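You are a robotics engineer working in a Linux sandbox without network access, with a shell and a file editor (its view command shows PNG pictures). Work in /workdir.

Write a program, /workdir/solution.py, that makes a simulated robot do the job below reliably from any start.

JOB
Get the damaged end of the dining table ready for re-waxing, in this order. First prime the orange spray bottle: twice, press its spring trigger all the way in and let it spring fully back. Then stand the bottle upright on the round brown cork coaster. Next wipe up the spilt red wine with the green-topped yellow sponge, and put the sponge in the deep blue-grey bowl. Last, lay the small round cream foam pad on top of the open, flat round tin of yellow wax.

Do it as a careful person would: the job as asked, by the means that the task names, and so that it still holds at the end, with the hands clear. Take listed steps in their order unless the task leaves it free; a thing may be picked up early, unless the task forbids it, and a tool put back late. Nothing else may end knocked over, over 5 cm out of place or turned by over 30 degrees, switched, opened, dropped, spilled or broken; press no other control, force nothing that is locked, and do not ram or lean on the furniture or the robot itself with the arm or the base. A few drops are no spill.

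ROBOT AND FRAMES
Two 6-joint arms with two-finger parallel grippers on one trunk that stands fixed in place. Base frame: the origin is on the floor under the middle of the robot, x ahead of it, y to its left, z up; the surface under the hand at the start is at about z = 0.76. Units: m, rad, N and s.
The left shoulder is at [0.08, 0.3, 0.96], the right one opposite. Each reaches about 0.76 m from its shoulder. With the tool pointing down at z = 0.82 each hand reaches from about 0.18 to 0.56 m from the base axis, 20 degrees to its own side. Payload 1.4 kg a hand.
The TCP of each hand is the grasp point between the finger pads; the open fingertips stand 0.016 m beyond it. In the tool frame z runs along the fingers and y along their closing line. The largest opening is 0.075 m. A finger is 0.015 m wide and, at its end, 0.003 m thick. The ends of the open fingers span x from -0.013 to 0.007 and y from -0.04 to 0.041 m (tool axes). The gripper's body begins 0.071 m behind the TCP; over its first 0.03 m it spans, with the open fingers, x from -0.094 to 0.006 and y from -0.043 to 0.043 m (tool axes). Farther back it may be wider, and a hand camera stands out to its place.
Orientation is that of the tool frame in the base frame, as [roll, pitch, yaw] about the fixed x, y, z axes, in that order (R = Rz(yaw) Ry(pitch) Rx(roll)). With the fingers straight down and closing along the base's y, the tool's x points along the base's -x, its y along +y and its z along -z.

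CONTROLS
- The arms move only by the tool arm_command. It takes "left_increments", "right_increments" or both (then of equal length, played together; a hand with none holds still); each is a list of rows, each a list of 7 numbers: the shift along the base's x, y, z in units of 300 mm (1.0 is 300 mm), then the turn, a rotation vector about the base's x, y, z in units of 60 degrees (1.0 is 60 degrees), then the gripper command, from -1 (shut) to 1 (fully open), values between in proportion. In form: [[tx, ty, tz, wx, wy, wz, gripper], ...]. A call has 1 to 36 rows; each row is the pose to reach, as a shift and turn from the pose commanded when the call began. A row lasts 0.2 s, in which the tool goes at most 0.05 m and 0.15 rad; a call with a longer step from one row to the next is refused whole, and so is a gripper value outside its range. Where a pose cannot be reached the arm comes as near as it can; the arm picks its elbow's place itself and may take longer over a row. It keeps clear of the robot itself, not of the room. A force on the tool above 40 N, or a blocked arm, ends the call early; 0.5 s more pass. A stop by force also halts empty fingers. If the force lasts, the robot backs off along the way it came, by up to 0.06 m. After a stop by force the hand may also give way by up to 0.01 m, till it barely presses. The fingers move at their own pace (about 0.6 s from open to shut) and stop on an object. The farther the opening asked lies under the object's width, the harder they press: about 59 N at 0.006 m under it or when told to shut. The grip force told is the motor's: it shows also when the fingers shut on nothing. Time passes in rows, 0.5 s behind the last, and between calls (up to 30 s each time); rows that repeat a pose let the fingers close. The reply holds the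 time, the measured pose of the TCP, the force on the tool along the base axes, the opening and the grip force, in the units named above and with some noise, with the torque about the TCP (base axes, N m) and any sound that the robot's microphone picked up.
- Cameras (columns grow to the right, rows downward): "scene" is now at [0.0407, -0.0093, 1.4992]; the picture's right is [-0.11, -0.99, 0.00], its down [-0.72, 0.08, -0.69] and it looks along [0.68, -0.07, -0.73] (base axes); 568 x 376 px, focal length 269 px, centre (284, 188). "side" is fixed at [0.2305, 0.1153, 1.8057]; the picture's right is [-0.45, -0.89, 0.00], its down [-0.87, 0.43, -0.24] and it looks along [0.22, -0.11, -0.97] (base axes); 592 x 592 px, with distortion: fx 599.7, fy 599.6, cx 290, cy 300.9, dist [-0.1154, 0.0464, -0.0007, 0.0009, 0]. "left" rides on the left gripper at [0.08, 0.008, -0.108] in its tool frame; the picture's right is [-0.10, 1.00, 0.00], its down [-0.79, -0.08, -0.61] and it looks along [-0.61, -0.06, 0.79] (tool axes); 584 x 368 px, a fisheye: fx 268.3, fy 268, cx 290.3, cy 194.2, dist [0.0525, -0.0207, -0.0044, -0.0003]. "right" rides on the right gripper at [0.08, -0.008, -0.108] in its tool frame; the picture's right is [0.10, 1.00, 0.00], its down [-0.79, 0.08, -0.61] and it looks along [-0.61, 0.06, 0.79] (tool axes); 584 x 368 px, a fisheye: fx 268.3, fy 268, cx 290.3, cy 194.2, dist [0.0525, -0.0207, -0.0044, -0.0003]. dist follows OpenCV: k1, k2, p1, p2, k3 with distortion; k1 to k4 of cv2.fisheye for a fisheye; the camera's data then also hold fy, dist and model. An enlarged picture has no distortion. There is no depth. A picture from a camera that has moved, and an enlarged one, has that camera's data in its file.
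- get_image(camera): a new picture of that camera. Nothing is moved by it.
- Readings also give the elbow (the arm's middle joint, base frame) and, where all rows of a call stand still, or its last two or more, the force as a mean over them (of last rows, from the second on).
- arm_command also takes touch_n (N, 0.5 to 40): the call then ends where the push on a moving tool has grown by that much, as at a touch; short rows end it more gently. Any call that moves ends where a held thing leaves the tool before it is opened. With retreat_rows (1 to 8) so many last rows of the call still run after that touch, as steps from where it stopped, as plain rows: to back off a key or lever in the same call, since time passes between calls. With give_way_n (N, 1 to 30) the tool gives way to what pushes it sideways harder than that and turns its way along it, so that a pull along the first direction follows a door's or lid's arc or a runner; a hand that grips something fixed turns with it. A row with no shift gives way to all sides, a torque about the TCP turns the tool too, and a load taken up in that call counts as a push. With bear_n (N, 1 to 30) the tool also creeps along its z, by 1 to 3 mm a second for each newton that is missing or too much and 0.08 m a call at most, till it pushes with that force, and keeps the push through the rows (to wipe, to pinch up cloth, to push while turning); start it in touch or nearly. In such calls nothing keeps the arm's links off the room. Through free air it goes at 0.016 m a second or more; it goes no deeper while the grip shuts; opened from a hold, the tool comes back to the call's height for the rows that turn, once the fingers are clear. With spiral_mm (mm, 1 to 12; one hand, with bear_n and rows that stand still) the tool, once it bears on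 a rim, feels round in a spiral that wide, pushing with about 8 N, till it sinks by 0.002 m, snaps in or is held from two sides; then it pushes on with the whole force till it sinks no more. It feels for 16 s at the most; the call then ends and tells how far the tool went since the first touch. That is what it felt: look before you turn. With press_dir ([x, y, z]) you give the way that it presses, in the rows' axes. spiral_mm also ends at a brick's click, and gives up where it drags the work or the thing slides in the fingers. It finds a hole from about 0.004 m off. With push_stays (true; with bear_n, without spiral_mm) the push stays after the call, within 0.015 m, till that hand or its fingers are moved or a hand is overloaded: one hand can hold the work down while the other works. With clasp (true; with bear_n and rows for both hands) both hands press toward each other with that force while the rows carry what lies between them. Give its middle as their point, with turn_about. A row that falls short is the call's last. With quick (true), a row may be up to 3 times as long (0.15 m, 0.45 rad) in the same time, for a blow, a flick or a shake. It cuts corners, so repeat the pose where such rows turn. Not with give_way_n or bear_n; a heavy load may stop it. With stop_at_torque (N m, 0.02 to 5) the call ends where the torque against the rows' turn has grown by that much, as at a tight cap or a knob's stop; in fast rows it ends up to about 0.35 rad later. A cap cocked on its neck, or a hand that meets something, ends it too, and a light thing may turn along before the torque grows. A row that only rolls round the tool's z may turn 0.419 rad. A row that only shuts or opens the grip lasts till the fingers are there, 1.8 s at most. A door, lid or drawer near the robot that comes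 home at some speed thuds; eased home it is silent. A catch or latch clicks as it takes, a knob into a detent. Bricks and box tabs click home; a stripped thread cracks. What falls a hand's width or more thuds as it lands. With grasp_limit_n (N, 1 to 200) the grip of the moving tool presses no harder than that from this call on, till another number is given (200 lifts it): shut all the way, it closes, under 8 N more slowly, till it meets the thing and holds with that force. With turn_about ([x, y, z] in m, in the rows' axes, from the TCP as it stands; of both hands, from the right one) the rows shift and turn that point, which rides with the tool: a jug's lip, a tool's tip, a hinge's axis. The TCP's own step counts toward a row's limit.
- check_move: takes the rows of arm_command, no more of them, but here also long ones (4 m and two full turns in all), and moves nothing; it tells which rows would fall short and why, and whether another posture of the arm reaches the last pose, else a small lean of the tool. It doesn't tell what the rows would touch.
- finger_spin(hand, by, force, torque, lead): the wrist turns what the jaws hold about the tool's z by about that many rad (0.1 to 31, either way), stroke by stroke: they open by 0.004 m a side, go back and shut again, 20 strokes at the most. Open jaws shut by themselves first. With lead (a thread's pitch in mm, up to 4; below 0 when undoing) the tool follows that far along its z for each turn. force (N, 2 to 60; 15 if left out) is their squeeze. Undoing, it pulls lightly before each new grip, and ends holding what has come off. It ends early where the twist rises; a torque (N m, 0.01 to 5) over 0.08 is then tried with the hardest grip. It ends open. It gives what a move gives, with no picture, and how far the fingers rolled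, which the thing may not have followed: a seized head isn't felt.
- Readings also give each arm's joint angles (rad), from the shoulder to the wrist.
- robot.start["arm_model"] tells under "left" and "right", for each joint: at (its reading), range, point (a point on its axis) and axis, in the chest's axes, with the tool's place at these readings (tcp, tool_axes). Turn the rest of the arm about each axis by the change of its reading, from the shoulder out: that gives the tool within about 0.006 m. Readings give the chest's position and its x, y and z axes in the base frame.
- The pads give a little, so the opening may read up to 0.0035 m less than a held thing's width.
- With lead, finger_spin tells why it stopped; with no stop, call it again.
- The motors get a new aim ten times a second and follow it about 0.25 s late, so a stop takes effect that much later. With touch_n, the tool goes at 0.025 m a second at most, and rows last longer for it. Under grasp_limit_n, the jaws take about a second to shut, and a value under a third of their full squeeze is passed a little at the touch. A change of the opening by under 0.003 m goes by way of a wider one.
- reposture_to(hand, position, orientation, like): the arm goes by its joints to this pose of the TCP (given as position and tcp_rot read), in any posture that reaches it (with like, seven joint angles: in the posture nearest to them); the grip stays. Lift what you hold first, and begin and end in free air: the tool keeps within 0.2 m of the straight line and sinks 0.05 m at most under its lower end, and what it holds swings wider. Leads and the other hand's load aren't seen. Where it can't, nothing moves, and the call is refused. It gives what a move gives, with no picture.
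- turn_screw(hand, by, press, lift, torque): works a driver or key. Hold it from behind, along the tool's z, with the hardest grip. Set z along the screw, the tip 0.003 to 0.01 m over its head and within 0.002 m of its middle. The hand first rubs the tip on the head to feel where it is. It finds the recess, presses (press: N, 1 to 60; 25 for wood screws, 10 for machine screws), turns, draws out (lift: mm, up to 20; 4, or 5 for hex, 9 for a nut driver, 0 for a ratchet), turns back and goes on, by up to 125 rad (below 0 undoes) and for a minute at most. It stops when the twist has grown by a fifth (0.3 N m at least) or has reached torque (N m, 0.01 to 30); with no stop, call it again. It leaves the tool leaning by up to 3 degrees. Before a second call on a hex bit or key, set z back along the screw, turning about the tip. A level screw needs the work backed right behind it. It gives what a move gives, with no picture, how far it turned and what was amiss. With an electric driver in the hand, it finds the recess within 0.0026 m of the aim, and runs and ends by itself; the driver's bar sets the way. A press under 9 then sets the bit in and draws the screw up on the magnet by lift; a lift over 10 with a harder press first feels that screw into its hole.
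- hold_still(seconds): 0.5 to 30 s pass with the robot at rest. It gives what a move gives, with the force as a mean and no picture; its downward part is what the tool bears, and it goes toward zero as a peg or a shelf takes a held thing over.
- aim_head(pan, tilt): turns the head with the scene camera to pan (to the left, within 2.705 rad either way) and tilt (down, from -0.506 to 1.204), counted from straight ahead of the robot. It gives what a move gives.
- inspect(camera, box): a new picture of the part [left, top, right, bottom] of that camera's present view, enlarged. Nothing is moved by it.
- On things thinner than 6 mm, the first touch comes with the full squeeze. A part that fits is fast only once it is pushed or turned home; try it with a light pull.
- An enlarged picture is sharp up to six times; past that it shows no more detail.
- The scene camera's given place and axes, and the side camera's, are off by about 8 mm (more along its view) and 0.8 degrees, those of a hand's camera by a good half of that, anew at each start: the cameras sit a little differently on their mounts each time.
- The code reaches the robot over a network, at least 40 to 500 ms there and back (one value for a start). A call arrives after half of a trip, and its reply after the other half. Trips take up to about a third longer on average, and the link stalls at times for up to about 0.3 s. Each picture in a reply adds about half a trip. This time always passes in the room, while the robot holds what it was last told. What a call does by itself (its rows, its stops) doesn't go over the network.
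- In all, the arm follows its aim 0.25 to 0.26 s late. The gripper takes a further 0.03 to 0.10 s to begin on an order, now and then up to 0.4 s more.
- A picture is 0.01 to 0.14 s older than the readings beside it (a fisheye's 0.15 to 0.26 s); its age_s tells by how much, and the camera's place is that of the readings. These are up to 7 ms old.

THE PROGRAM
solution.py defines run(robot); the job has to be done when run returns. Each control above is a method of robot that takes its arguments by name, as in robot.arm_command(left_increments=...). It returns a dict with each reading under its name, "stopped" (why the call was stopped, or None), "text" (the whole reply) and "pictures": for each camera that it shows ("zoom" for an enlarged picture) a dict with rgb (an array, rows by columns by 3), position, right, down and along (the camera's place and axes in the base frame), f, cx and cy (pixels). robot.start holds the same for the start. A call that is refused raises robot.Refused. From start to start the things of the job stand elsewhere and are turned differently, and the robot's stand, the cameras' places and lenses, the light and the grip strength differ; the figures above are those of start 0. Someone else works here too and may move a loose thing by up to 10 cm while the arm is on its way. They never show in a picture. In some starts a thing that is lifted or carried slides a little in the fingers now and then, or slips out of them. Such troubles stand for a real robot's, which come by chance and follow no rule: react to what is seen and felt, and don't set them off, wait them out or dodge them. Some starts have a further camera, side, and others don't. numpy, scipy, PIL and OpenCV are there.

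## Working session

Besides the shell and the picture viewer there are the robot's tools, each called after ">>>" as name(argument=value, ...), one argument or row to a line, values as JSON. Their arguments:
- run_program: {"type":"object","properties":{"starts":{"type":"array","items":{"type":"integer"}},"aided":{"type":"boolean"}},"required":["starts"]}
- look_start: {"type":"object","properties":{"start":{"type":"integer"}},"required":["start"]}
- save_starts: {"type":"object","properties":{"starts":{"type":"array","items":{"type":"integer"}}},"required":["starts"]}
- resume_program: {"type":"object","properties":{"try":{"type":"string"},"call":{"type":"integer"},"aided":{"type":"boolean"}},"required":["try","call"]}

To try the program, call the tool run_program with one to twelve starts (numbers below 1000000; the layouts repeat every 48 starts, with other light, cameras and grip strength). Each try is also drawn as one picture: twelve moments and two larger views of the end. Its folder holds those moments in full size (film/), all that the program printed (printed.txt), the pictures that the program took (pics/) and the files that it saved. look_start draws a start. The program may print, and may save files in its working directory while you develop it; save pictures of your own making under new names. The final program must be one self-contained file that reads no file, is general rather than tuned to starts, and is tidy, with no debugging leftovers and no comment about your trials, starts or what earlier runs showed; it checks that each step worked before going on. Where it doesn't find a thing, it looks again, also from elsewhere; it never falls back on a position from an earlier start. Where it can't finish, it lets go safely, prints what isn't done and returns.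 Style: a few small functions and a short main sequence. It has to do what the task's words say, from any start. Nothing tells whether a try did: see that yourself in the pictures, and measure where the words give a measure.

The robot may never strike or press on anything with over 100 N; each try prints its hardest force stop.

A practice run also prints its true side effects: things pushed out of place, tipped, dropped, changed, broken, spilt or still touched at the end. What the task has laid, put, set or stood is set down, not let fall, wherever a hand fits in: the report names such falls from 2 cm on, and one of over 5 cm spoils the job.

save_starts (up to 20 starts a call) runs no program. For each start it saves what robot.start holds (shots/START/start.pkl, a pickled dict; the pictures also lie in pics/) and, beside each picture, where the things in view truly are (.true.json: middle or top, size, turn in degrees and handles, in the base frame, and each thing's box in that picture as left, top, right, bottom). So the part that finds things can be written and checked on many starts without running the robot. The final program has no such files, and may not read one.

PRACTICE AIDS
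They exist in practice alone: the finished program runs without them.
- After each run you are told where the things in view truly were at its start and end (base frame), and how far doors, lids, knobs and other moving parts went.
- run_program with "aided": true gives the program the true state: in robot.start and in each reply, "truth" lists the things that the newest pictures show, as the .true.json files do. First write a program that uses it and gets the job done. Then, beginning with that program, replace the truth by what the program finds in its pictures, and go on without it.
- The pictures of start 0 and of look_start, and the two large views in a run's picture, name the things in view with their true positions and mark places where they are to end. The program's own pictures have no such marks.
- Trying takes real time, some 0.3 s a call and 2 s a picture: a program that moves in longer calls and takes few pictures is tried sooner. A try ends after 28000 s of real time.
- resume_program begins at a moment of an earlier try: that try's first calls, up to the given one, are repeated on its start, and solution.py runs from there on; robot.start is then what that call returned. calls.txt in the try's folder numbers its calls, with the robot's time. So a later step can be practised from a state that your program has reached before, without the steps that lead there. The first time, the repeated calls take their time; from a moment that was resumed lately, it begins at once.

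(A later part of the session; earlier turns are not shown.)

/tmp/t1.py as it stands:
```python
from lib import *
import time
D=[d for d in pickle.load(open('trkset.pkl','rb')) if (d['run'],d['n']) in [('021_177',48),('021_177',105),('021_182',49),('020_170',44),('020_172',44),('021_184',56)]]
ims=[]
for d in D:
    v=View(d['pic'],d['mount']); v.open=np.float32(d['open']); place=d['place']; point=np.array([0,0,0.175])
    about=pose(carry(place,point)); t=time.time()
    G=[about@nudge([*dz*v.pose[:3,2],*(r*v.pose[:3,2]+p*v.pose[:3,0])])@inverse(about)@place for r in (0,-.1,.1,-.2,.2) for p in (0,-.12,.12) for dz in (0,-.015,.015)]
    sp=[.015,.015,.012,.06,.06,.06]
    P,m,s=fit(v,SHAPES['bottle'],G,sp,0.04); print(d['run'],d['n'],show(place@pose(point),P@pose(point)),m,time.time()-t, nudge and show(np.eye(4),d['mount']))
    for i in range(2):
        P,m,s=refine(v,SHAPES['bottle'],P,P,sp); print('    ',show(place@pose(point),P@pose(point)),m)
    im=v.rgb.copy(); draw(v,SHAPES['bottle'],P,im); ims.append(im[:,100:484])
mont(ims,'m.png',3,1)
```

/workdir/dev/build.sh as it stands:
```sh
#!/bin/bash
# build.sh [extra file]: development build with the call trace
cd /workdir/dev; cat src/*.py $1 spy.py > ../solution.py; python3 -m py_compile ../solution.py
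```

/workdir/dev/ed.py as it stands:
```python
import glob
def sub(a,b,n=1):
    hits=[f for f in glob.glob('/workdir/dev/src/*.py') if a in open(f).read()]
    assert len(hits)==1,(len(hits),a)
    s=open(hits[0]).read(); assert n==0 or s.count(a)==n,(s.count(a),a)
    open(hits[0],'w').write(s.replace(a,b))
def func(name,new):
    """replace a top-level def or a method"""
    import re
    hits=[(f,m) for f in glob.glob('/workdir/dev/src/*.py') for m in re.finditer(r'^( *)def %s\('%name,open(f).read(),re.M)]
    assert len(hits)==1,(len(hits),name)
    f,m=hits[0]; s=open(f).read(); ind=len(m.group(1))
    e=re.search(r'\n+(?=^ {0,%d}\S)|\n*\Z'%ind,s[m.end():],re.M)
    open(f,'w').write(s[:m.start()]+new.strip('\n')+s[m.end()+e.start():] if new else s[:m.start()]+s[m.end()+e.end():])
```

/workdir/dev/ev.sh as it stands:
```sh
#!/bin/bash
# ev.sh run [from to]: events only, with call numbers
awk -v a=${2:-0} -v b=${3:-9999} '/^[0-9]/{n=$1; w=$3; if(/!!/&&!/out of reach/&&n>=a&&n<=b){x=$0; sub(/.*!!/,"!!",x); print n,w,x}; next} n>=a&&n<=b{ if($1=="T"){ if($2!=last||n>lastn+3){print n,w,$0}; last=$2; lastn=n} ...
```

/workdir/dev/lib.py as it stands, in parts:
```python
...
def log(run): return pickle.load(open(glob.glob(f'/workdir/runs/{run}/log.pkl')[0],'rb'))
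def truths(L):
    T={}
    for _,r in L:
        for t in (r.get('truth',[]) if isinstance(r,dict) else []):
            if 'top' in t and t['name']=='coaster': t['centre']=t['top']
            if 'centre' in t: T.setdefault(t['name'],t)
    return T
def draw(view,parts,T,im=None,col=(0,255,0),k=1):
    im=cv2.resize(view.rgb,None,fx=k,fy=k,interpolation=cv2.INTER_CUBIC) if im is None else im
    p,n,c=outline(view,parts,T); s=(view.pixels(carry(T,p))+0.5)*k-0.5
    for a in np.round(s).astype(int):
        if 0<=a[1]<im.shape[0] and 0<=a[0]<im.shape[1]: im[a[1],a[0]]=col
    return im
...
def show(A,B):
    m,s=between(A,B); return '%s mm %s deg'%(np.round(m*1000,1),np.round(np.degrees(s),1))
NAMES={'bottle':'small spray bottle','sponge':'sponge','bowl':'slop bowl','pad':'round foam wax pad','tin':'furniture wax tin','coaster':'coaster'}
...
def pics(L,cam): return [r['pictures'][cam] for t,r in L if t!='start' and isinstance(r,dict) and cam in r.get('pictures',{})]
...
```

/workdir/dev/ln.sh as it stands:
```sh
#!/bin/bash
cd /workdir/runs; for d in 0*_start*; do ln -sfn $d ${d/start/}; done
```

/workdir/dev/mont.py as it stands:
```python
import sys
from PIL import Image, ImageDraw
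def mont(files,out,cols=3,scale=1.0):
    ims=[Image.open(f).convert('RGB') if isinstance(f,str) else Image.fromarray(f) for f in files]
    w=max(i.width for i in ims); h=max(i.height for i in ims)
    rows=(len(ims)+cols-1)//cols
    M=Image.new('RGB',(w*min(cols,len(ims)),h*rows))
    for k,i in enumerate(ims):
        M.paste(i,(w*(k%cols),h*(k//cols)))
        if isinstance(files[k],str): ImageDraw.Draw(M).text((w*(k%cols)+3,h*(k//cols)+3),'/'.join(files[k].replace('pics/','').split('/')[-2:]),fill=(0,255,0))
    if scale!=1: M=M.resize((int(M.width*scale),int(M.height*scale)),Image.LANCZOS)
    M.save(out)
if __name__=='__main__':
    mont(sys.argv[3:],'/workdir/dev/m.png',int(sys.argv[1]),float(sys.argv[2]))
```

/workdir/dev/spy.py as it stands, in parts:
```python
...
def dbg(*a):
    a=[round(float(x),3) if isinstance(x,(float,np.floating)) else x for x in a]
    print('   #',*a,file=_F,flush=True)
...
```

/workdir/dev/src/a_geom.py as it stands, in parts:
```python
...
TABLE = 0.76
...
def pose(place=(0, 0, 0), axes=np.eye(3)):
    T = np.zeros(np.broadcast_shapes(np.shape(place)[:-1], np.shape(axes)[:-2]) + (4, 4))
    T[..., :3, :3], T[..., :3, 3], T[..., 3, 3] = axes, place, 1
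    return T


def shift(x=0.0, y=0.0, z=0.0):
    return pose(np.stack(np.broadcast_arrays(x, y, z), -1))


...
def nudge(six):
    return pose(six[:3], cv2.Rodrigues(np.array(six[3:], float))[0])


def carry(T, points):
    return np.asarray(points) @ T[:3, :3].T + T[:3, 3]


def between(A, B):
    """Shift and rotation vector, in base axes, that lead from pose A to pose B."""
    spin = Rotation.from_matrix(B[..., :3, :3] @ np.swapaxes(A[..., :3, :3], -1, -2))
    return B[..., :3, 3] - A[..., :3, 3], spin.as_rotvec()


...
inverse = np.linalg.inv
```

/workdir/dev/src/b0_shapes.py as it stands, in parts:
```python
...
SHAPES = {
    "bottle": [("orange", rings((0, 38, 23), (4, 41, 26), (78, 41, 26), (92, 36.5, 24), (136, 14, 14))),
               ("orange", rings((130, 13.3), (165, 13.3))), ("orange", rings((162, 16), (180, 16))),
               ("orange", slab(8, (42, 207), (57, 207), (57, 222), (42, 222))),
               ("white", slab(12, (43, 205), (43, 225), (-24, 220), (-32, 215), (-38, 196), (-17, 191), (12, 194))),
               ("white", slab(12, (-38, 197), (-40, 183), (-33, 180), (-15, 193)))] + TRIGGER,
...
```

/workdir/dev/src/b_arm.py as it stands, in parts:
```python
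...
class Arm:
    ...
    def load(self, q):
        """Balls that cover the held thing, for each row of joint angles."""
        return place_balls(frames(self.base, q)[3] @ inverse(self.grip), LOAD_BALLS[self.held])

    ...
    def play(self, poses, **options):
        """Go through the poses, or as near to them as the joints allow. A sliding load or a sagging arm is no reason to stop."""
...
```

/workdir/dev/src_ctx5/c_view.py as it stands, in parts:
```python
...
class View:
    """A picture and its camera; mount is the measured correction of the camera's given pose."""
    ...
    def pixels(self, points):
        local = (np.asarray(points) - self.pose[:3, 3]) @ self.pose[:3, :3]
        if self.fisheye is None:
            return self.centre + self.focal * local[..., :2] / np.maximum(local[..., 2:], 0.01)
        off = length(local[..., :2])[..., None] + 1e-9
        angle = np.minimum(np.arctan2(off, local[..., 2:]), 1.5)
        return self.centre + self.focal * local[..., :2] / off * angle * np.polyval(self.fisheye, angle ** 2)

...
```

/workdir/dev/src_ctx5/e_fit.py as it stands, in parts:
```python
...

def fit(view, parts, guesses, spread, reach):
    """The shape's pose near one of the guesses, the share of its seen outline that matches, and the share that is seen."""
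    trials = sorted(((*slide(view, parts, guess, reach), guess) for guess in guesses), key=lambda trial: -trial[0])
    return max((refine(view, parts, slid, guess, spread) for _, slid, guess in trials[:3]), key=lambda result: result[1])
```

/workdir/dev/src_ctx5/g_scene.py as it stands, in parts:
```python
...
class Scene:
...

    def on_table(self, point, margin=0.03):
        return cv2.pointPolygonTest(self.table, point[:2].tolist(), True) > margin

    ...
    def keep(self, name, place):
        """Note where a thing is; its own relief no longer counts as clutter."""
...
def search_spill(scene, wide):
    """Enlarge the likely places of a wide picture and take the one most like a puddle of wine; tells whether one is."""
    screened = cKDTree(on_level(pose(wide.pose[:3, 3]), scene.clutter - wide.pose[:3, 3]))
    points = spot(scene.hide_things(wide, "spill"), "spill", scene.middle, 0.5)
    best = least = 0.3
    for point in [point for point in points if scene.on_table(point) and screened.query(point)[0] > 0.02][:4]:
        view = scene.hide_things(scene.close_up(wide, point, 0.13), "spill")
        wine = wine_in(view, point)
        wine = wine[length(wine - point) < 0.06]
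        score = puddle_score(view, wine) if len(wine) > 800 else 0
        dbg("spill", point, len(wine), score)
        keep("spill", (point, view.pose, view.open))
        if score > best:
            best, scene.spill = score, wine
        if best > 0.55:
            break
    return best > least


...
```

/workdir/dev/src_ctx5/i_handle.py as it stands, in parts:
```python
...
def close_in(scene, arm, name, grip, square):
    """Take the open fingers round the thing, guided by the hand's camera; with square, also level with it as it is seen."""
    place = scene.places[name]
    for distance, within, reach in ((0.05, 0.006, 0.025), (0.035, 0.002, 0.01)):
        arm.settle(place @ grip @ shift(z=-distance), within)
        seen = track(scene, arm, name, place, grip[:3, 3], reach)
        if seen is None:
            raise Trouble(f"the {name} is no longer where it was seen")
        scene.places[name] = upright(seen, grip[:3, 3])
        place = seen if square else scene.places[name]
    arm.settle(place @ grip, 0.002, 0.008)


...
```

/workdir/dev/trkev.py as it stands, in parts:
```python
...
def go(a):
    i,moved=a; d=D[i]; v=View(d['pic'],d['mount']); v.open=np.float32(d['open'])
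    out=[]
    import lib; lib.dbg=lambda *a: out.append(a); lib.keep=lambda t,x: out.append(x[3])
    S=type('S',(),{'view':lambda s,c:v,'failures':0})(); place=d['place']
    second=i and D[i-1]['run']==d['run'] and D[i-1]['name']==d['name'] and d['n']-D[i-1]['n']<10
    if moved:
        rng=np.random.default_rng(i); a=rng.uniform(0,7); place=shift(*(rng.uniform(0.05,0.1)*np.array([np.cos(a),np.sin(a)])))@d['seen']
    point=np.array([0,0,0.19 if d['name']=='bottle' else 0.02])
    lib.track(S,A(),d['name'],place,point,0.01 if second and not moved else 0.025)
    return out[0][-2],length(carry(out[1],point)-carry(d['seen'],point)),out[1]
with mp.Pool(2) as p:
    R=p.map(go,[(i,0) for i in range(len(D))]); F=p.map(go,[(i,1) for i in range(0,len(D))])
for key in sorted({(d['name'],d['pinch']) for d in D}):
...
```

View /workdir/dev/m.png

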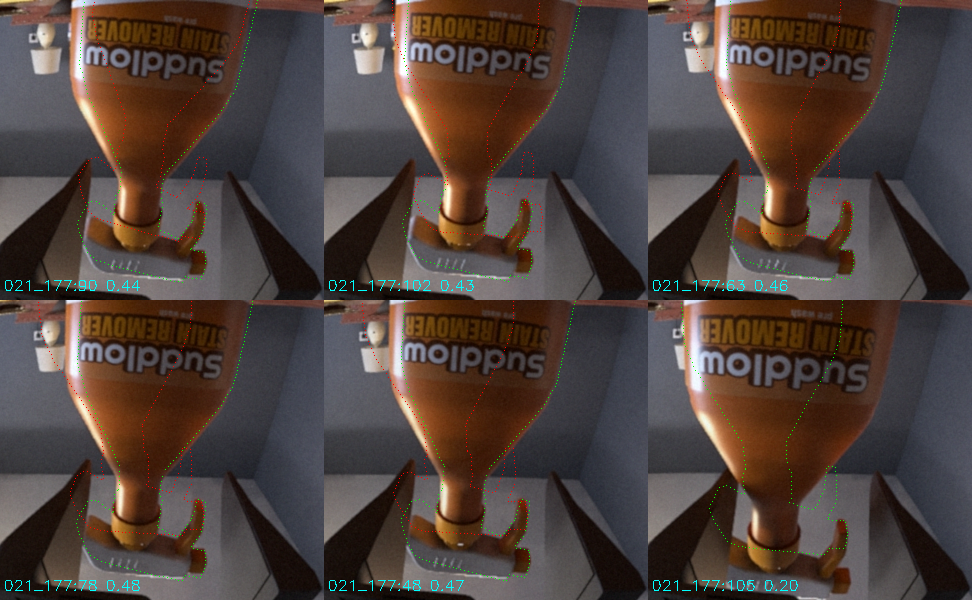

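```bash
cd /workdir/dev && cp /tmp/t1.py t1x.py && python3 t1x.py
```

```text
020_170 44 [ 0.6  3.4 13.1] mm [ 4.4 -0.5  3.5] deg 0.6262626262626263 2.723787546157837 [-0.9  4.6  3.1] mm [ 0.1 -0.   0. ] deg
     [-1.   3.3 11.9] mm [ 4.5 -0.4  3.5] deg 0.6010362694300518
     [-1.5  3.3 11.5] mm [ 4.6 -0.3  3.4] deg 0.5958549222797928
020_172 44 [-16.6  -1.4  21.1] mm [-1.6 -4.6 -4. ] deg 0.7413793103448276 2.75810170173645 [2.3 0.6 1.7] mm [ 0.1 -0.1  0. ] deg
     [-15.6  -1.4  21.9] mm [-1.6 -4.  -3.5] deg 0.735632183908046
     [-15.3  -1.5  21.9] mm [-1.6 -3.7 -3. ] deg 0.7456647398843931
021_177 48 [-20.4   0.7  23. ] mm [ 8.7 -4.5  6.4] deg 0.6589595375722543 2.7475812435150146 [ 1.6 -0.4 -1.5] mm [ 0.1 -0.1  0.1] deg
     [-18.    1.1  25. ] mm [ 8.1 -2.7  5.7] deg 0.7225433526011561
     [-17.5   1.4  25.1] mm [ 7.8 -1.9  5.3] deg 0.6918604651162791
021_177 105 [-22.4  -6.3  17.7] mm [5.2 4.2 4.1] deg 0.6590909090909091 2.6794943809509277 [ 1.6 -0.4 -1.5] mm [ 0.1 -0.1  0.1] deg
     [-22.7  -6.9  18.7] mm [5.4 3.8 4.4] deg 0.6793893129770993
     [-22.8  -6.9  18.8] mm [5.4 3.8 4.6] deg 0.6742424242424242
021_182 49 [ 6.4 -2.3  3.3] mm [ 7.1 -0.8  1.3] deg 0.526829268292683 1.9407446384429932 [ -0.    3.  -13.4] mm [ 0.  -0.1  0.4] deg
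     [ 6.2 -2.9  1.9] mm [ 7.3 -1.2  1.2] deg 0.6212121212121212
     [ 6.1 -3.2  1.3] mm [ 7.5 -1.4  0.9] deg 0.6582914572864321
021_184 56 [ 6.  -8.6 -3.6] mm [1.  0.6 0.7] deg 0.7560975609756098 1.8514511585235596 [-1.6  1.8 -3.2] mm [ 0.1 -0.1  0. ] deg
     [ 5.9 -8.3 -3.5] mm [1.3 0.7 0.7] deg 0.7654320987654321
     [ 6.  -8.4 -3.7] mm [1.6 1.  0.8] deg 0.7577639751552795
```

View /workdir/dev/m.png

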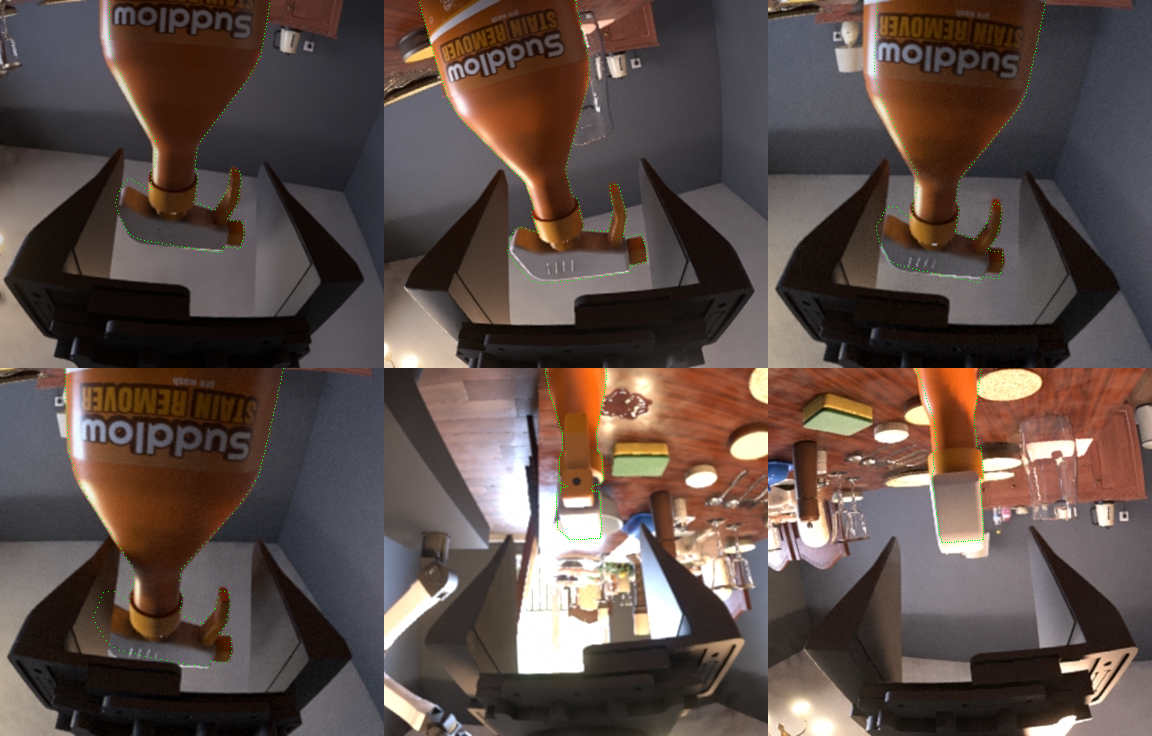

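```bash
cd /workdir/dev && cat > e1.py <<'E'
from ed import *
func('track','''
def track(scene, arm, name, place, point, reach=0.04):
    """The thing's pose as the hand's camera sees it, or None. The hand may be turned, as seen about one of the thing's points."""
    arm.play([arm.aim])
    view, tall = scene.view(arm.side), name == "bottle"
    about = pose(carry(place, point), view.pose[:3, :3])
    errors = itertools.product((0, -0.015, 0.015), (0, -0.12, 0.12), (0, -0.1, 0.1, -0.2, 0.2))
    guesses = [about @ nudge([0, 0, depth, pitch, 0, roll]) @ inverse(about) @ place for depth, pitch, roll in errors]
    spread = [0.015, 0.015, 0.012 if tall else 0.007, 0.06, 0.06, 0.06 if name in ("bottle", "sponge") else 0.001]
    seen, match, share = fit(view, SHAPES[name], guesses if tall and reach > 0.02 else guesses[:1 + 2 * tall], spread, reach)
    dbg("track", name, carry(seen, point) - carry(place, point), np.degrees(between(place, seen)[1]).round(), match, share)
    keep("track", (name, arm.side, place, seen, view.open))
    return seen if match > max(0.44 - 0.04 * scene.failures, 0.3) else None
''')
sub('((0.05, 0.006, 0.025), (0.035, 0.002, 0.01))','((0.05, 0.006, 0.04), (0.035, 0.002, 0.012))')
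E
python3 e1.py; sed -i 's/0.01 if second and not moved else 0.025/0.012 if second and not moved else 0.04/' trkev.py; time python3 trkev.py bottle,sponge,pad,tin,bowl | cut -c1-420
```

```text
('bottle', False) 72 low [0.56 0.62 0.62 0.63 0.64 0.65 0.66 0.67] median 0.82 false [0.5  0.51 0.51 0.52 0.52 0.53 0.53 0.53 0.56 0.59]
   changed [('019_146', 107, 3), ('019_165', 76, 6), ('020_168', 51, 5), ('020_168', 126, 6), ('020_168', 199, 3), ('020_169', 117, 23), ('020_171', 79, 3), ('020_172', 90, 4), ('020_173', 51, 3), ('021_177', 138, 4), ('021_178', 132, 3), ('021_182', 49, 14), ('021_184', 56, 4)]
('bottle', True) 59 low [0.21 0.63 0.63 0.64 0.64 0.67 0.68 0.68] median 0.84 false [0.49 0.5  0.52 0.56 0.57 0.58 0.59 0.63 0.68 0.81]
   changed [('019_145', 46, 4), ('019_145', 51, 3), ('020_167', 75, 6), ('020_169', 81, 5), ('020_170', 44, 12), ('020_170', 56, 12), ('020_170', 68, 12), ('020_170', 75, 8), ('020_170', 87, 11), ('020_170', 93, 6), ('020_172', 44, 16), ('020_172', 54, 15), ('020_172', 59, 12), ('021_177', 48, 33), ('021_177', 63, 33), ('021_177', 78, 33), ('021_177', 90, 34), ('021_177', 102, 32), ('021_177', 105, 3), ('021_178', 54
('bowl', False) 22 low [0.76 0.84 0.85 0.86 0.87 0.89 0.89 0.92] median 0.95 false [0.24 0.25 0.26 0.26 0.26 0.26 0.32 0.36 0.42 0.67]
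   changed []
('pad', False) 46 low [0.49 0.56 0.6  0.62 0.64 0.64 0.68 0.68] median 0.75 false [0.65 0.65 0.66 0.68 0.7  0.7  0.73 0.73 0.75 0.76]
   changed []
('sponge', False) 44 low [0.57 0.61 0.85 0.93 0.93 0.93 0.94 0.94] median 0.98 false [0.45 0.45 0.45 0.46 0.46 0.53 0.54 0.56 0.72 0.75]
   changed [('019_145', 120, 4), ('019_145', 125, 4)]
('tin', False) 23 low [0.85 0.85 0.93 0.94 0.95 0.95 0.96 0.97] median 0.97 false [0.46 0.46 0.46 0.49 0.57 0.58 0.6  0.63 0.8  0.85]
   changed []
real	4m49.312s
user	8m48.077s
sys	0m30.190s
```

```bash
cd /workdir/dev && cat > t1x.py <<'E'
from lib import *
import lib
D=[d for d in pickle.load(open('trkset.pkl','rb')) if (d['run'],d['n']) in [('020_169',117),('021_182',49),('020_168',126)]]
ims=[]
class A: side='x'; aim=0; play=lambda s,x:0
for d in D:
    v=View(d['pic'],d['mount']); v.open=np.float32(d['open']); lib.dbg=print
    S=type('S',(),{'view':lambda s,c:v,'failures':0})()
    P=lib.track(S,A(),'bottle',d['place'],np.array([0,0,0.207])); print(show(d['place']@shift(z=.207),d['seen']@shift(z=.207)))
    im=v.rgb.copy(); draw(v,SHAPES['bottle'],d['seen'],im,(255,0,0)); draw(v,SHAPES['bottle'],P,im); ims.append(cv2.resize(im[:240,192:392],None,fx=2,fy=2,interpolation=0))
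mont(ims,'m.png',3,1)
E
python3 t1x.py
```

```text
track bottle [0.002 0.011 0.013] [-5.  4. -2.] 0.7643312101910829 0.5714285714285714
[-1.2  4.5 12.3] mm [ 0.5  1.1 -1.2] deg
track bottle [-0.005  0.004  0.001] [ 3.  1. -2.] 0.6108108108108108 0.6870229007633588
[ 5.5  3.2 -2.3] mm [ 3.8  1.1 -2.8] deg
track bottle [ 0.006 -0.005  0.004] [ 7. -1.  2.] 0.525 0.7090909090909091
[ 6.2 -3.1  8.8] mm [ 2.8 -0.4 -1.5] deg
```

View /workdir/dev/m.png

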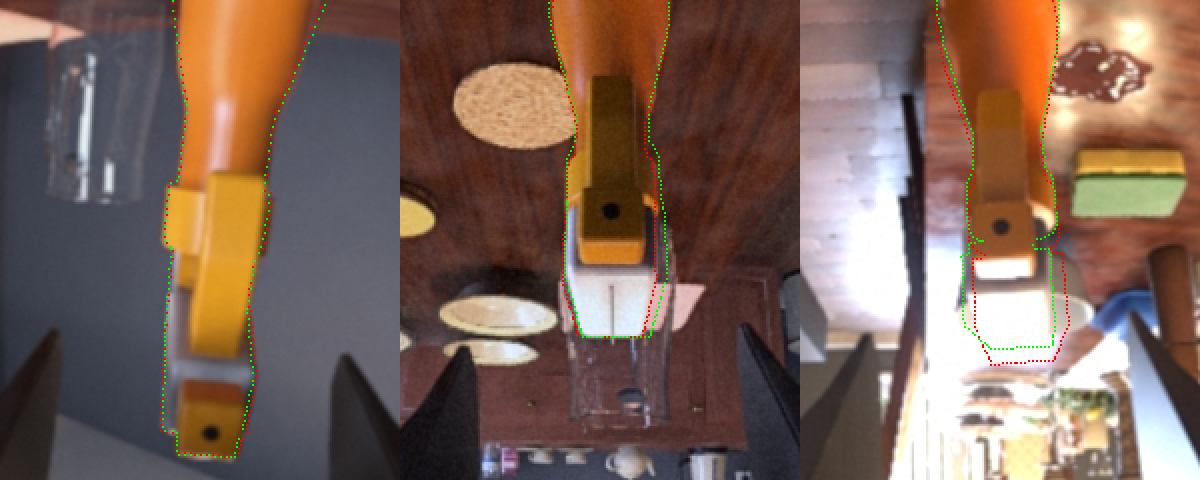

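```bash
cd /workdir/dev && cat > e1.py <<'E'
from ed import *
sub('''    errors = itertools.product((0, -0.015, 0.015), (0, -0.12, 0.12), (0, -0.1, 0.1, -0.2, 0.2))
    guesses = [about @ nudge([0, 0, depth, pitch, 0, roll]) @ inverse(about) @ place for depth, pitch, roll in errors]
''','''    errors = reach * np.array(list(itertools.product((0, -3, 3), (0, -2.5, 2.5, -5, 5))) if tall else [(0, 0)])
    guesses = [about @ nudge([0, 0, 0, pitch, 0, roll]) @ inverse(about) @ place for pitch, roll in errors]
''')
sub('guesses if tall and reach > 0.02 else guesses[:1 + 2 * tall], spread','guesses, spread')
E
python3 e1.py; sed -i 's/F=p.map(go,\[(i,1) for i in range(0,len(D))\])/F=p.map(go,[(i,1) for i in range(0,len(D))]) if len(sys.argv)>2 else R/' trkev.py;  time python3 trkev.py bottle | cut -c1-520
```

```text
('bottle', False) 72 low [0.54 0.58 0.63 0.66 0.67 0.68 0.7  0.71] median 0.83 false []
   changed [('019_146', 107, 3), ('019_163', 85, 4), ('019_165', 76, 4), ('020_168', 51, 5), ('020_168', 126, 4), ('020_173', 51, 3), ('021_178', 132, 3), ('021_182', 49, 6), ('021_184', 56, 7)]
('bottle', True) 59 low [0.21 0.63 0.63 0.63 0.64 0.66 0.68 0.69] median 0.84 false [0.68 0.69 0.7  0.71 0.72 0.75]
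   changed [('019_145', 46, 4), ('020_167', 75, 6), ('020_169', 81, 5), ('020_170', 44, 12), ('020_170', 56, 12), ('020_170', 68, 10), ('020_170', 75, 9), ('020_170', 87, 11), ('020_170', 93, 7), ('020_172', 44, 16), ('020_172', 54, 15), ('020_172', 59, 13), ('021_177', 48, 31), ('021_177', 63, 31), ('021_177', 78, 32), ('021_177', 90, 36), ('021_177', 102, 29), ('021_178', 54, 8), ('021_178', 58, 4)]
real	1m9.244s
user	2m1.677s
sys	0m8.919s
```

```bash
cd /workdir/dev && ./build.sh
```

```text
(no output)
```

>>> run_program(
  starts=[182,183,177,178,185,186],
  aided=true,
)

```text
start 182: the program ran to its end; ended at 387 s after 275 calls; force stops 0; side effects: none; picture: runs/024_start182/film.png
truly, at the start (base frame, m): small spray bottle trigger middle [0.331, 0.15, 0.94], turned to -0.0 degrees (shut 0.0, open 20.0); small spray bottle middle [0.337, 0.12, 0.872], turned -79.0 degrees; coaster top [0.61, 0.137, 0.766], turned -30.0 degrees; sponge middle [0.478, -0.102, 0.776]; slop bowl middle [0.413, -0.283, 0.803], turned 66.0 degrees; round foam wax pad middle [0.632, -0.141, 0.772]; furniture wax tin middle [0.66, 0.0, 0.771], turned 2.0 degrees; pepper mill middle [0.595, -0.27, 0.85], turned -180.0 degrees; wax tin lid middle [0.43, -0.47, 0.764], turned 180.0 degrees; salt shaker middle [0.655, -0.29, 0.804], turned -180.0 degrees; butter dish lid middle [0.615, -0.45, 0.796], turned -90.0 degrees; butter dish middle [0.615, -0.45, 0.768], turned -90.0 degrees; coaster middle [0.61, 0.137, 0.763], turned -30.0 degrees; soup spoon middle [0.74, -0.19, 0.769], turned -88.0 degrees; remote off button middle [0.75, -0.408, 0.77], slid to -0.0 (shut 0.0, open 0.002); remote dim button middle [0.75, -0.431, 0.77], slid to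 -0.0 (shut 0.0, open 0.002)
truly, at the end (base frame, m): small spray bottle trigger middle [0.566, 0.144, 0.946], turned to -0.0 degrees (shut 0.0, open 20.0); small spray bottle middle [0.595, 0.136, 0.878], turned -15.0 degrees; coaster top [0.61, 0.137, 0.766], turned -30.0 degrees; sponge middle [0.412, -0.284, 0.796]; slop bowl middle [0.413, -0.283, 0.803], turned 66.0 degrees; round foam wax pad middle [0.656, 0.003, 0.792]; furniture wax tin middle [0.66, 0.0, 0.771], turned 2.0 degrees
truly, parts that move: small spray bottle trigger turns from 0 (shut) to 20 (open) degrees: -0 at the start, -0 to 20 on the way, -0 at the end; remote off button slides from 0 (shut) to 2 (open) mm: -0 at the start, -0 to -0 on the way, -0 at the end; remote dim button slides from 0 (shut) to 2 (open) mm: -0 at the start, -0 to -0 on the way, -0 at the end
The job is done.

start 183: the program ran to its end; ended at 394 s after 244 calls; force stops 0; side effects: none; picture: runs/024_start183/film.png
truly, at the start (base frame, m): small spray bottle trigger middle [0.364, 0.242, 0.94], turned to -0.0 degrees (shut 0.0, open 20.0); small spray bottle middle [0.387, 0.221, 0.872], turned -43.0 degrees; coaster top [0.633, 0.192, 0.766], turned -107.0 degrees; sponge middle [0.361, -0.067, 0.776]; slop bowl middle [0.4, -0.238, 0.803], turned 18.0 degrees; round foam wax pad middle [0.652, -0.102, 0.772]; furniture wax tin middle [0.597, 0.058, 0.771], turned -162.0 degrees; wax tin lid middle [0.43, -0.42, 0.764], turned 180.0 degrees; pepper mill middle [0.595, -0.22, 0.85], turned -180.0 degrees; butter dish lid middle [0.615, -0.4, 0.796], turned -90.0 degrees; butter dish middle [0.615, -0.4, 0.768], turned -90.0 degrees; salt shaker middle [0.655, -0.24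, 0.804], turned -180.0 degrees; coaster middle [0.633, 0.192, 0.763], turned -107.0 degrees; remote off button middle [0.75, -0.358, 0.77], slid to -0.0 (shut 0.0, open 0.002); remote dim button middle [0.75, -0.381, 0.77], slid to -0.0 (shut 0.0, open 0.002); candle remote middle [0.75, -0.38, 0.764], turned -180.0 degrees
truly, at the end (base frame, m): small spray bottle trigger middle [0.591, 0.199, 0.946], turned to -0.0 degrees (shut 0.0, open 20.0); small spray bottle middle [0.621, 0.193, 0.878], turned -13.0 degrees; coaster top [0.633, 0.192, 0.766], turned -107.0 degrees; sponge middle [0.402, -0.238, 0.796]; slop bowl middle [0.4, -0.238, 0.803], turned 18.0 degrees; round foam wax pad middle [0.593, 0.058, 0.792]; furniture wax tin middle [0.597, 0.058, 0.771], turned -162.0 degrees
truly, parts that move: small spray bottle trigger turns from 0 (shut) to 20 (open) degrees: -0 at the start, -0 to 20 on the way, -0 at the end; remote off button slides from 0 (shut) to 2 (open) mm: -0 at the start, -0 to -0 on the way, -0 at the end; remote dim button slides from 0 (shut) to 2 (open) mm: -0 at the start, -0 to -0 on the way, -0 at the end; remote on button slides from 0 (shut) to 2 (open) mm: -0 at the start, -0 to -0 on the way, -0 at the end
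The job is done.

start 177: the program ran to its end; ended at 440 s after 237 calls; force stops 0; side effects: none; picture: runs/024_start177/film.png
truly, at the start (base frame, m): small spray bottle trigger middle [0.406, 0.22, 0.94], turned to -0.0 degrees (shut 0.0, open 20.0); small spray bottle middle [0.409, 0.189, 0.872], turned -84.0 degrees; coaster top [0.659, 0.24, 0.766], turned -162.0 degrees; sponge middle [0.396, -0.079, 0.776]; slop bowl middle [0.454, -0.292, 0.803], turned 151.0 degrees; round foam wax pad middle [0.685, -0.1, 0.772]; furniture wax tin middle [0.638, 0.026, 0.771], turned -149.0 degrees; wax tin lid middle [0.48, -0.47, 0.764], turned 180.0 degrees; pepper mill middle [0.645, -0.27, 0.85], turned -180.0 degrees; coaster middle [0.659, 0.24, 0.763], turned -162.0 degrees; butter dish lid middle [0.665, -0.45, 0.796], turned -90.0 degrees; salt shaker middle [0.705, -0.29, 0.804], turned -180.0 degrees; butter dish middle [0.665, -0.45, 0.768], turned -90.0 degrees; soup spoon middle [0.79, -0.19, 0.769], turned -88.0 degrees; remote off button middle [0.8, -0.408, 0.77], slid to -0.0 (shut 0.0, open 0.002); remote dim button middle [0.8, -0.431, 0.77], slid to -0.0 (shut 0.0, open 0.002)
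truly, at the end (base frame, m): small spray bottle trigger middle [0.624, 0.259, 0.946], turned to -0.0 degrees (shut 0.0, open 20.0); small spray bottle middle [0.65, 0.243, 0.878], turned -30.0 degrees; coaster top [0.659, 0.24, 0.766], turned -162.0 degrees; sponge middle [0.458, -0.293, 0.797]; slop bowl middle [0.454, -0.292, 0.803], turned 151.0 degrees; round foam wax pad middle [0.64, 0.027, 0.792]; furniture wax tin middle [0.638, 0.026, 0.771], turned -150.0 degrees
truly, parts that move: small spray bottle trigger turns from 0 (shut) to 20 (open) degrees: -0 at the start, -0 to 20 on the way, -0 at the end; remote off button slides from 0 (shut) to 2 (open) mm: -0 at the start, -0 to -0 on the way, -0 at the end; remote dim button slides from 0 (shut) to 2 (open) mm: -0 at the start, -0 to -0 on the way, -0 at the end
The job is done.

start 178: the program ran to its end; ended at 470 s after 294 calls; force stops 0; side effects: none; picture: runs/024_start178/film.png
truly, at the start (base frame, m): small spray bottle middle [0.557, 0.276, 0.872], turned -127.0 degrees; coaster top [0.729, 0.093, 0.766], turned -59.0 degrees; sponge middle [0.359, 0.024, 0.776]; slop bowl middle [0.274, -0.141, 0.803], turned -52.0 degrees; round foam wax pad middle [0.478, -0.14, 0.772]; furniture wax tin middle [0.573, -0.013, 0.771], turned 13.0 degrees; butter dish lid middle [0.293, -0.364, 0.796], turned -135.0 degrees; butter dish middle [0.293, -0.364, 0.768], turned -135.0 degrees; pepper mill middle [0.407, -0.223, 0.85], turned 135.0 degrees; salt shaker middle [0.435, -0.279, 0.804], turned 135.0 degrees; remote off button middle [0.418, -0.43, 0.77], slid to -0.0 (shut 0.0, open 0.002); wax tin lid middle [0.148, -0.247, 0.764], turned 135.0 degrees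; remote dim button middle [0.402, -0.446, 0.77], slid to -0.0 (shut 0.0, open 0.002); candle remote middle [0.403, -0.445, 0.764], turned 135.0 degrees; remote on button middle [0.386, -0.462, 0.77], slid to -0.0 (shut 0.0, open 0.002); soup spoon middle [0.566, -0.269, 0.769], turned -133.0 degrees
truly, at the end (base frame, m): small spray bottle middle [0.731, 0.094, 0.878], turned 165.0 degrees; coaster top [0.73, 0.092, 0.766], turned -59.0 degrees; sponge middle [0.277, -0.144, 0.808]; slop bowl middle [0.274, -0.141, 0.803], turned -52.0 degrees; round foam wax pad middle [0.572, -0.008, 0.792]; furniture wax tin middle [0.582, -0.009, 0.771], turned 10.0 degrees
truly, parts that move: remote off button slides from 0 (shut) to 2 (open) mm: -0 at the start, -0 to -0 on the way, -0 at the end; remote dim button slides from 0 (shut) to 2 (open) mm: -0 at the start, -0 to -0 on the way, -0 at the end; remote on button slides from 0 (shut) to 2 (open) mm: -0 at the start, -0 to -0 on the way, -0 at the end; small spray bottle trigger turns from 0 (shut) to 20 (open) degrees: -0 at the start, -0 to 20 on the way, -0 at the end
The job is done.

start 185: the program ran to its end; ended at 330 s after 183 calls; force stops 0; side effects: sponge was laid on the spill, not wiped over it; picture: runs/024_start185/film.png
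truly, at the start (base frame, m): small spray bottle trigger middle [0.171, 0.509, 0.94], turned to -0.0 degrees (shut 0.0, open 20.0); small spray bottle middle [0.2, 0.502, 0.872], turned -14.0 degrees; coaster top [0.327, 0.421, 0.766], turned 135.0 degrees; sponge middle [0.325, 0.161, 0.776]; slop bowl middle [0.499, 0.046, 0.803], turned 129.0 degrees; round foam wax pad middle [0.502, 0.29, 0.772]; furniture wax tin middle [0.497, 0.514, 0.771], turned 108.0 degrees; coaster middle [0.327, 0.421, 0.763], turned 135.0 degrees; pepper mill middle [0.576, 0.194, 0.85], turned -135.0 degrees; salt shaker middle [0.633, 0.223, 0.804], turned -135.0 degrees; soup spoon middle [0.622, 0.354, 0.769], turned -43.0 degrees; soup spoon middle [0.665, 0.396, 0.769], turned -45.0 degrees; wax tin lid middle [0.601, -0.064, 0.764], turned -135.0 degrees; dinner fork middle [0.708, 0.433, 0.767], turned -44.0 degrees; water jug middle [0.389, 0.686, 0.865], turned 65.0 degrees; dinner fork middle [0.737, 0.461, 0.767], turned -47.0 degrees
truly, at the end (base frame, m): small spray bottle trigger middle [0.171, 0.509, 0.94], turned to -0.0 degrees (shut 0.0, open 20.0); small spray bottle middle [0.2, 0.502, 0.872], turned -14.0 degrees; coaster top [0.327, 0.421, 0.766], turned 135.0 degrees; sponge middle [0.325, 0.161, 0.776]; slop bowl middle [0.499, 0.046, 0.803], turned 129.0 degrees; round foam wax pad middle [0.502, 0.29, 0.772]; furniture wax tin middle [0.497, 0.514, 0.771], turned 108.0 degrees
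truly, parts that move: small spray bottle trigger turns from 0 (shut) to 20 (open) degrees: -0 at the start, -0 to -0 on the way, -0 at the end
Trying to prime the bottle: the bottle was not found
Trying to prime the bottle: the bottle was not found
Trying to prime the bottle: the bottle was not found
Trying to prime the bottle: the bottle was not found
Trying to prime the bottle: the bottle was not found
Trying to prime the bottle: the bottle was not found
Not done: prime the bottle; stand the bottle on the coaster; find the spill; wipe up the wine; put the sponge in the bowl; lay the pad on the tin; leave the bottle standing on the coaster

start 186: the program ran to its end; ended at 379 s after 254 calls; force stops 0; side effects: none; picture: runs/024_start186/film.png
truly, at the start (base frame, m): small spray bottle trigger middle [0.437, 0.256, 0.94], turned to -0.0 degrees (shut 0.0, open 20.0); small spray bottle middle [0.406, 0.258, 0.872], turned 176.0 degrees; coaster top [0.602, 0.239, 0.766], turned -53.0 degrees; sponge middle [0.374, -0.081, 0.776]; slop bowl middle [0.418, -0.253, 0.803], turned 163.0 degrees; round foam wax pad middle [0.606, -0.098, 0.772]; furniture wax tin middle [0.681, 0.086, 0.771], turned -16.0 degrees; wax tin lid middle [0.43, -0.42, 0.764], turned 180.0 degrees; coaster middle [0.602, 0.239, 0.763], turned -53.0 degrees; pepper mill middle [0.595, -0.22, 0.85], turned -180.0 degrees; butter dish lid middle [0.615, -0.4, 0.796], turned -90.0 degrees; butter dish middle [0.615, -0.4, 0.768], turned -90.0 degrees; salt shaker middle [0.655, -0.24, 0.804], turned -180.0 degrees; water jug middle [0.81, 0.26, 0.865], turned 20.0 degrees; candle remote middle [0.75, -0.38, 0.764], turned -180.0 degrees; soup spoon middle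 [0.74, -0.14, 0.769], turned -88.0 degrees
truly, at the end (base frame, m): small spray bottle trigger middle [0.637, 0.248, 0.946], turned to -0.0 degrees (shut 0.0, open 20.0); small spray bottle middle [0.607, 0.25, 0.878], turned 176.0 degrees; coaster top [0.602, 0.239, 0.766], turned -53.0 degrees; sponge middle [0.417, -0.256, 0.796]; slop bowl middle [0.418, -0.253, 0.803], turned 163.0 degrees; round foam wax pad middle [0.684, 0.085, 0.792]; furniture wax tin middle [0.681, 0.086, 0.771], turned -16.0 degrees
truly, parts that move: small spray bottle trigger turns from 0 (shut) to 20 (open) degrees: -0 at the start, -0 to 20 on the way, -0 at the end; remote dim button slides from 0 (shut) to 2 (open) mm: -0 at the start, -0 to -0 on the way, -0 at the end; remote on button slides from 0 (shut) to 2 (open) mm: -0 at the start, -0 to -0 on the way, -0 at the end
The job is done.
```

```bash
cd /workdir/dev && ./ln.sh; grep "# search bottle" ../runs/024_185/trace.txt | head -8; python3 - <<'E'
from lib import *
L=log('024_185'); T=[r for t,r in L if t=='table'][0]; print(T[:,0].round(2).tolist()); print(cv2.pointPolygonTest(T,(0.2,0.5),True))
M=[r for t,r in L if t=='mounts'][0]
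P=pics(L,'scene'); ims=[]
for p in P[0:1]+P[7:9]:
    v=View(p,M[0]); im=v.rgb.copy(); cv2.polylines(im,[np.int32(v.pixels(np.c_[T[:,0],np.full(len(T),TABLE)]))],True,(0,255,0)); ims.append(im)
mont(ims[:2],'m.png',2,1.2)
E
```

```text
   # search bottle [0.713 0.494 0.84 ] [0.698 0.476 0.76 ] 0.153 1.0
   # search bottle [0.53  0.188 0.84 ] [0.563 0.157 0.76 ] 0.216 1.0
   # search bottle [0.567 0.567 0.84 ] [0.573 0.557 0.76 ] 0.128 0.872
   # search bottle [0.715 0.493 0.84 ] [0.699 0.476 0.76 ] 0.165 1.0
   # search bottle [0.532 0.185 0.84 ] [0.562 0.155 0.76 ] 0.202 1.0
   # search bottle [0.509 0.611 0.84 ] [0.485 0.599 0.76 ] 0.12 0.862
   # search bottle [0.54  0.191 0.84 ] [0.56 0.16 0.76] 0.224 1.0
   # search bottle [0.739 0.455 0.84 ] [0.701 0.474 0.76 ] 0.156 1.0
[[1.2200000286102295, 0.5299999713897705], [1.2200000286102295, 0.5400000214576721], [1.2200000286102295, 0.5400000214576721], [1.159999966621399, 0.5899999737739563], [0.9300000071525574, 0.7799999713897705], [0.5099999904632568, 0.75], [0.3799999952316284, 0.6899999976158142], [0.3799999952316284, 0.6800000071525574], [0.3700000047683716, 0.6800000071525574], [0.30000001192092896, 0.5799999833106995], [0.20999999344348907, 0.4399999976158142], [0.20999999344348907, 0.3199999928474426], [0.20999999344348907, 0.28999999165534973], [0.2199999988079071, 0.1899999976158142], [0.2199999988079071, 0.1599999964237213], [0.23999999463558197, 0.10999999940395355], [0.25999999046325684, 0.05999999865889549], [0.25999999046325684, 0.05999999865889549], [0.27000001072883606, 0.05000000074505806], [0.5, -0.17000000178813934], [0.6399999856948853, -0.28999999165534973], [0.6700000166893005, -0.3100000023841858], [0.6899999976158142, -0.3100000023841858], [1.1299999952316284, -0.3100000023841858], [1.1399999856948853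, -0.30000001192092896], [1.1399999856948853, -0.30000001192092896], [1.190000057220459, -0.23000000417232513], [1.2100000381469727, -0.20000000298023224], [1.2200000286102295, -0.10000000149011612]]
-0.041686894499599995
```

View /workdir/dev/m.png

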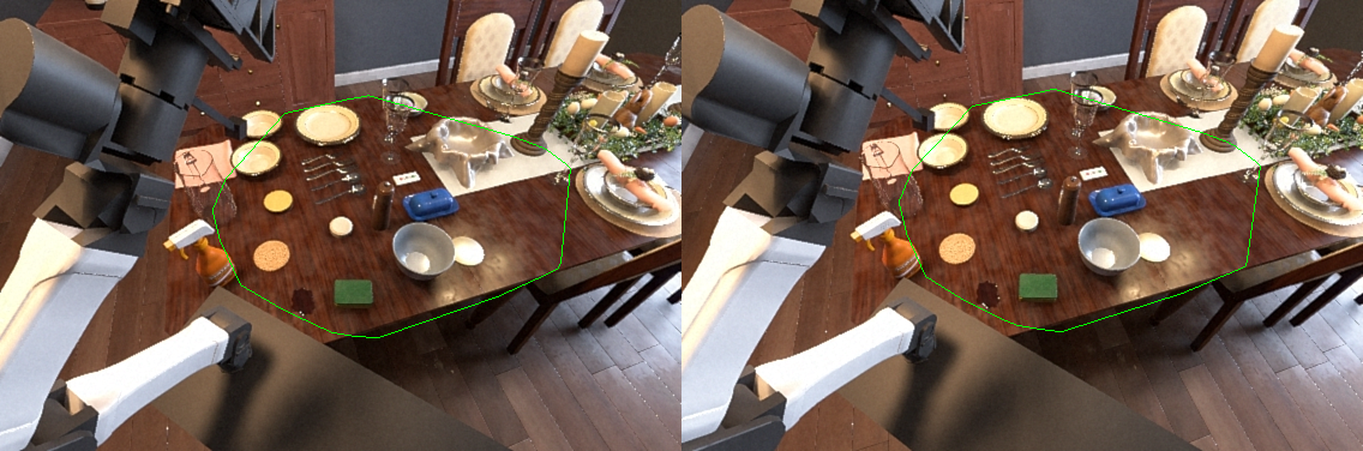

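```bash
cd /workdir/dev && cat > t1x.py <<'E'
from lib import *
import os,re,multiprocessing as mp
def go(d):
    try: L=log(os.path.basename(d)); T=[r for t,r in L if t=='table'][0]
    except Exception: return []
    tr=truths(L); out=[(cv2.pointPolygonTest(T,tuple(tr[NAMES[n]]['centre'][:2]),True),n,d[8:]) for n in NAMES if NAMES[n] in tr]
    sp=[l for l in open(d+'/trace.txt') if '# spill' in l and float(l.split()[-1])>0.45]
    if sp: p=[float(x) for x in re.findall(r'-?\d+\.\d*',sp[0])[:2]]; out.append((cv2.pointPolygonTest(T,tuple(p),True),'spill',d[8:]))
    return out
with mp.Pool(2) as p: R=sum(p.map(go,glob.glob('../runs/0[12]*_start*')),[])
print(len(R))
for n in list(NAMES)+['spill']: print(n,[(round(a,3),c[-3:]) for a,b,c in sorted(R) if b==n][:6])
E
python3 t1x.py;  python3 pinchfit.py '024_start1[78][2367]' '024_start178' | cut -c1-150
```

```text
439
bottle [(-0.043, '185'), (0.013, '178'), (0.015, '178'), (0.031, '166'), (0.058, '177'), (0.064, '182')]
sponge [(0.071, '128'), (0.073, 't32'), (0.073, '177'), (0.075, '177'), (0.076, '165'), (0.083, '168')]
bowl [(0.046, '184'), (0.052, 't40'), (0.077, 'rt1'), (0.081, '128'), (0.084, 't32'), (0.086, 't97')]
pad [(0.274, '128'), (0.276, 't32'), (0.291, '185'), (0.303, '178'), (0.303, '178'), (0.308, '159')]
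tin [(0.2, '185'), (0.269, '178'), (0.282, '152'), (0.283, '178'), (0.291, '146'), (0.291, '170')]
coaster [(0.108, '185'), (0.124, '177'), (0.13, '154'), (0.131, '175'), (0.131, '177'), (0.134, '156')]
spill [(0.044, '185'), (0.057, 'rt1'), (0.118, '184'), (0.128, 't40'), (0.13, '178'), (0.136, '128')]
024177 k11 g53 [-5,4,3] [-1,2,1] m0.7 | k11 g53 [-5,4,4] [-1,3,1] m0.7
024178 k11 g54 [-6,1,4] [-1,0,1] m0.6 | k11 g54 [-3,8,2] [1,2,0] m0.6
024186 k3 g52 [-5,-2,1] [1,3,-1] m0.9 | k3 g52 [-5,-2,2] [1,3,-1] m0.9
024182 k14 g51 [-5,-4,6] [-2,2,-1] m0.8 | k14 g51 [-5,-5,5] [-2,3,-1] m0.8
024183 k15 g53 [-6,-1,5] [0,2,0] m0.9 | k15 g53 [-6,-2,5] [0,2,0] m0.9
```

```bash
cd /workdir/dev && ./ev.sh 024_182 76 140 | cut -c1-100; grep -c . ../runs/024_182/trace.txt; grep -h "# cpu" ../runs/024_start*/trace.txt
```

```text
76 # moved bottle [. .001 -.001]
79 # track bottle [.001 -.01 .001] [-. -3. -2.] .808 .886
82 # track bottle [-. .001 .] [. -1. -.] .813 .887
85 # track bottle [-.004 -. -.001] [-1. 2. 1.] .821 .729
91 # track bottle [-.003 -.003 -.006] [-2. 2. 1.] .819 .715
92 prime_bottle>press>jaws !! ['heard: click']
92 prime_bottle>press>jaws T bot [.324, .124, .873] -60.0 1
93 # press .051 True
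95 prime_bottle>press>jaws T bot [.322, .126, .872] -60.0 0
97 # track bottle [-.007 .003 -.008] [-1. 2. .] .807 .699
103 # track bottle [-.004 -.002 -.006] [-1. 2. 1.] .815 .708
104 prime_bottle>press>jaws !! ['heard: click']
104 prime_bottle>press>jaws T bot [.319, .131, .873] -59.0 1
105 # press .051 True
107 prime_bottle>press>jaws T bot [.318, .132, .872] -59.0 0
109 # track bottle [-.008 .003 -.007] [-1. 2. 1.] .823 .683
114 # track bottle [-.005 -.001 .007] [-1. 2. 2.] .827 .739
115 prime_bottle>settle>line T bot [.317, .132, .872] -64.0 0
124 # at home bottle .286
127 # direct [1.047 1.35]
127 # grip bottle left 82 [[-.459 -.223 2.165 .606 .392 .515]]
131 # moved bottle [-. -. .]
133 # track bottle [.005 -.003 .002] [-2. -4. -.] .876 .746
136 # track bottle [. -.002 .] [2. -2. -.] .89 .736
139 put_home>pick_up>jaws T bot [.319, .132, .873] -64.0 1
436
   # cpu 48.109
   # cpu 54.494
   # cpu 52.248
   # cpu 49.776
   # cpu 94.655
   # cpu 45.594
```

```bash
cd /workdir/dev && cat > e1.py <<'E'
from ed import *
sub('def on_table(self, point, margin=0.03):\n','def on_table(self, point, margin=-0.12):\n        """The outline is that of the part seen, so the table may go on beyond it."""\n')
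sub('if scene.on_table(point) and screened','if scene.on_table(point, margin) and screened')
sub('    best = least = 0.3\n','    best = least = 0.3\n    margin = 0.03 - 0.02 * scene.failures\n')
E
python3 e1.py; ./build.sh
```

```text
(no output)
```

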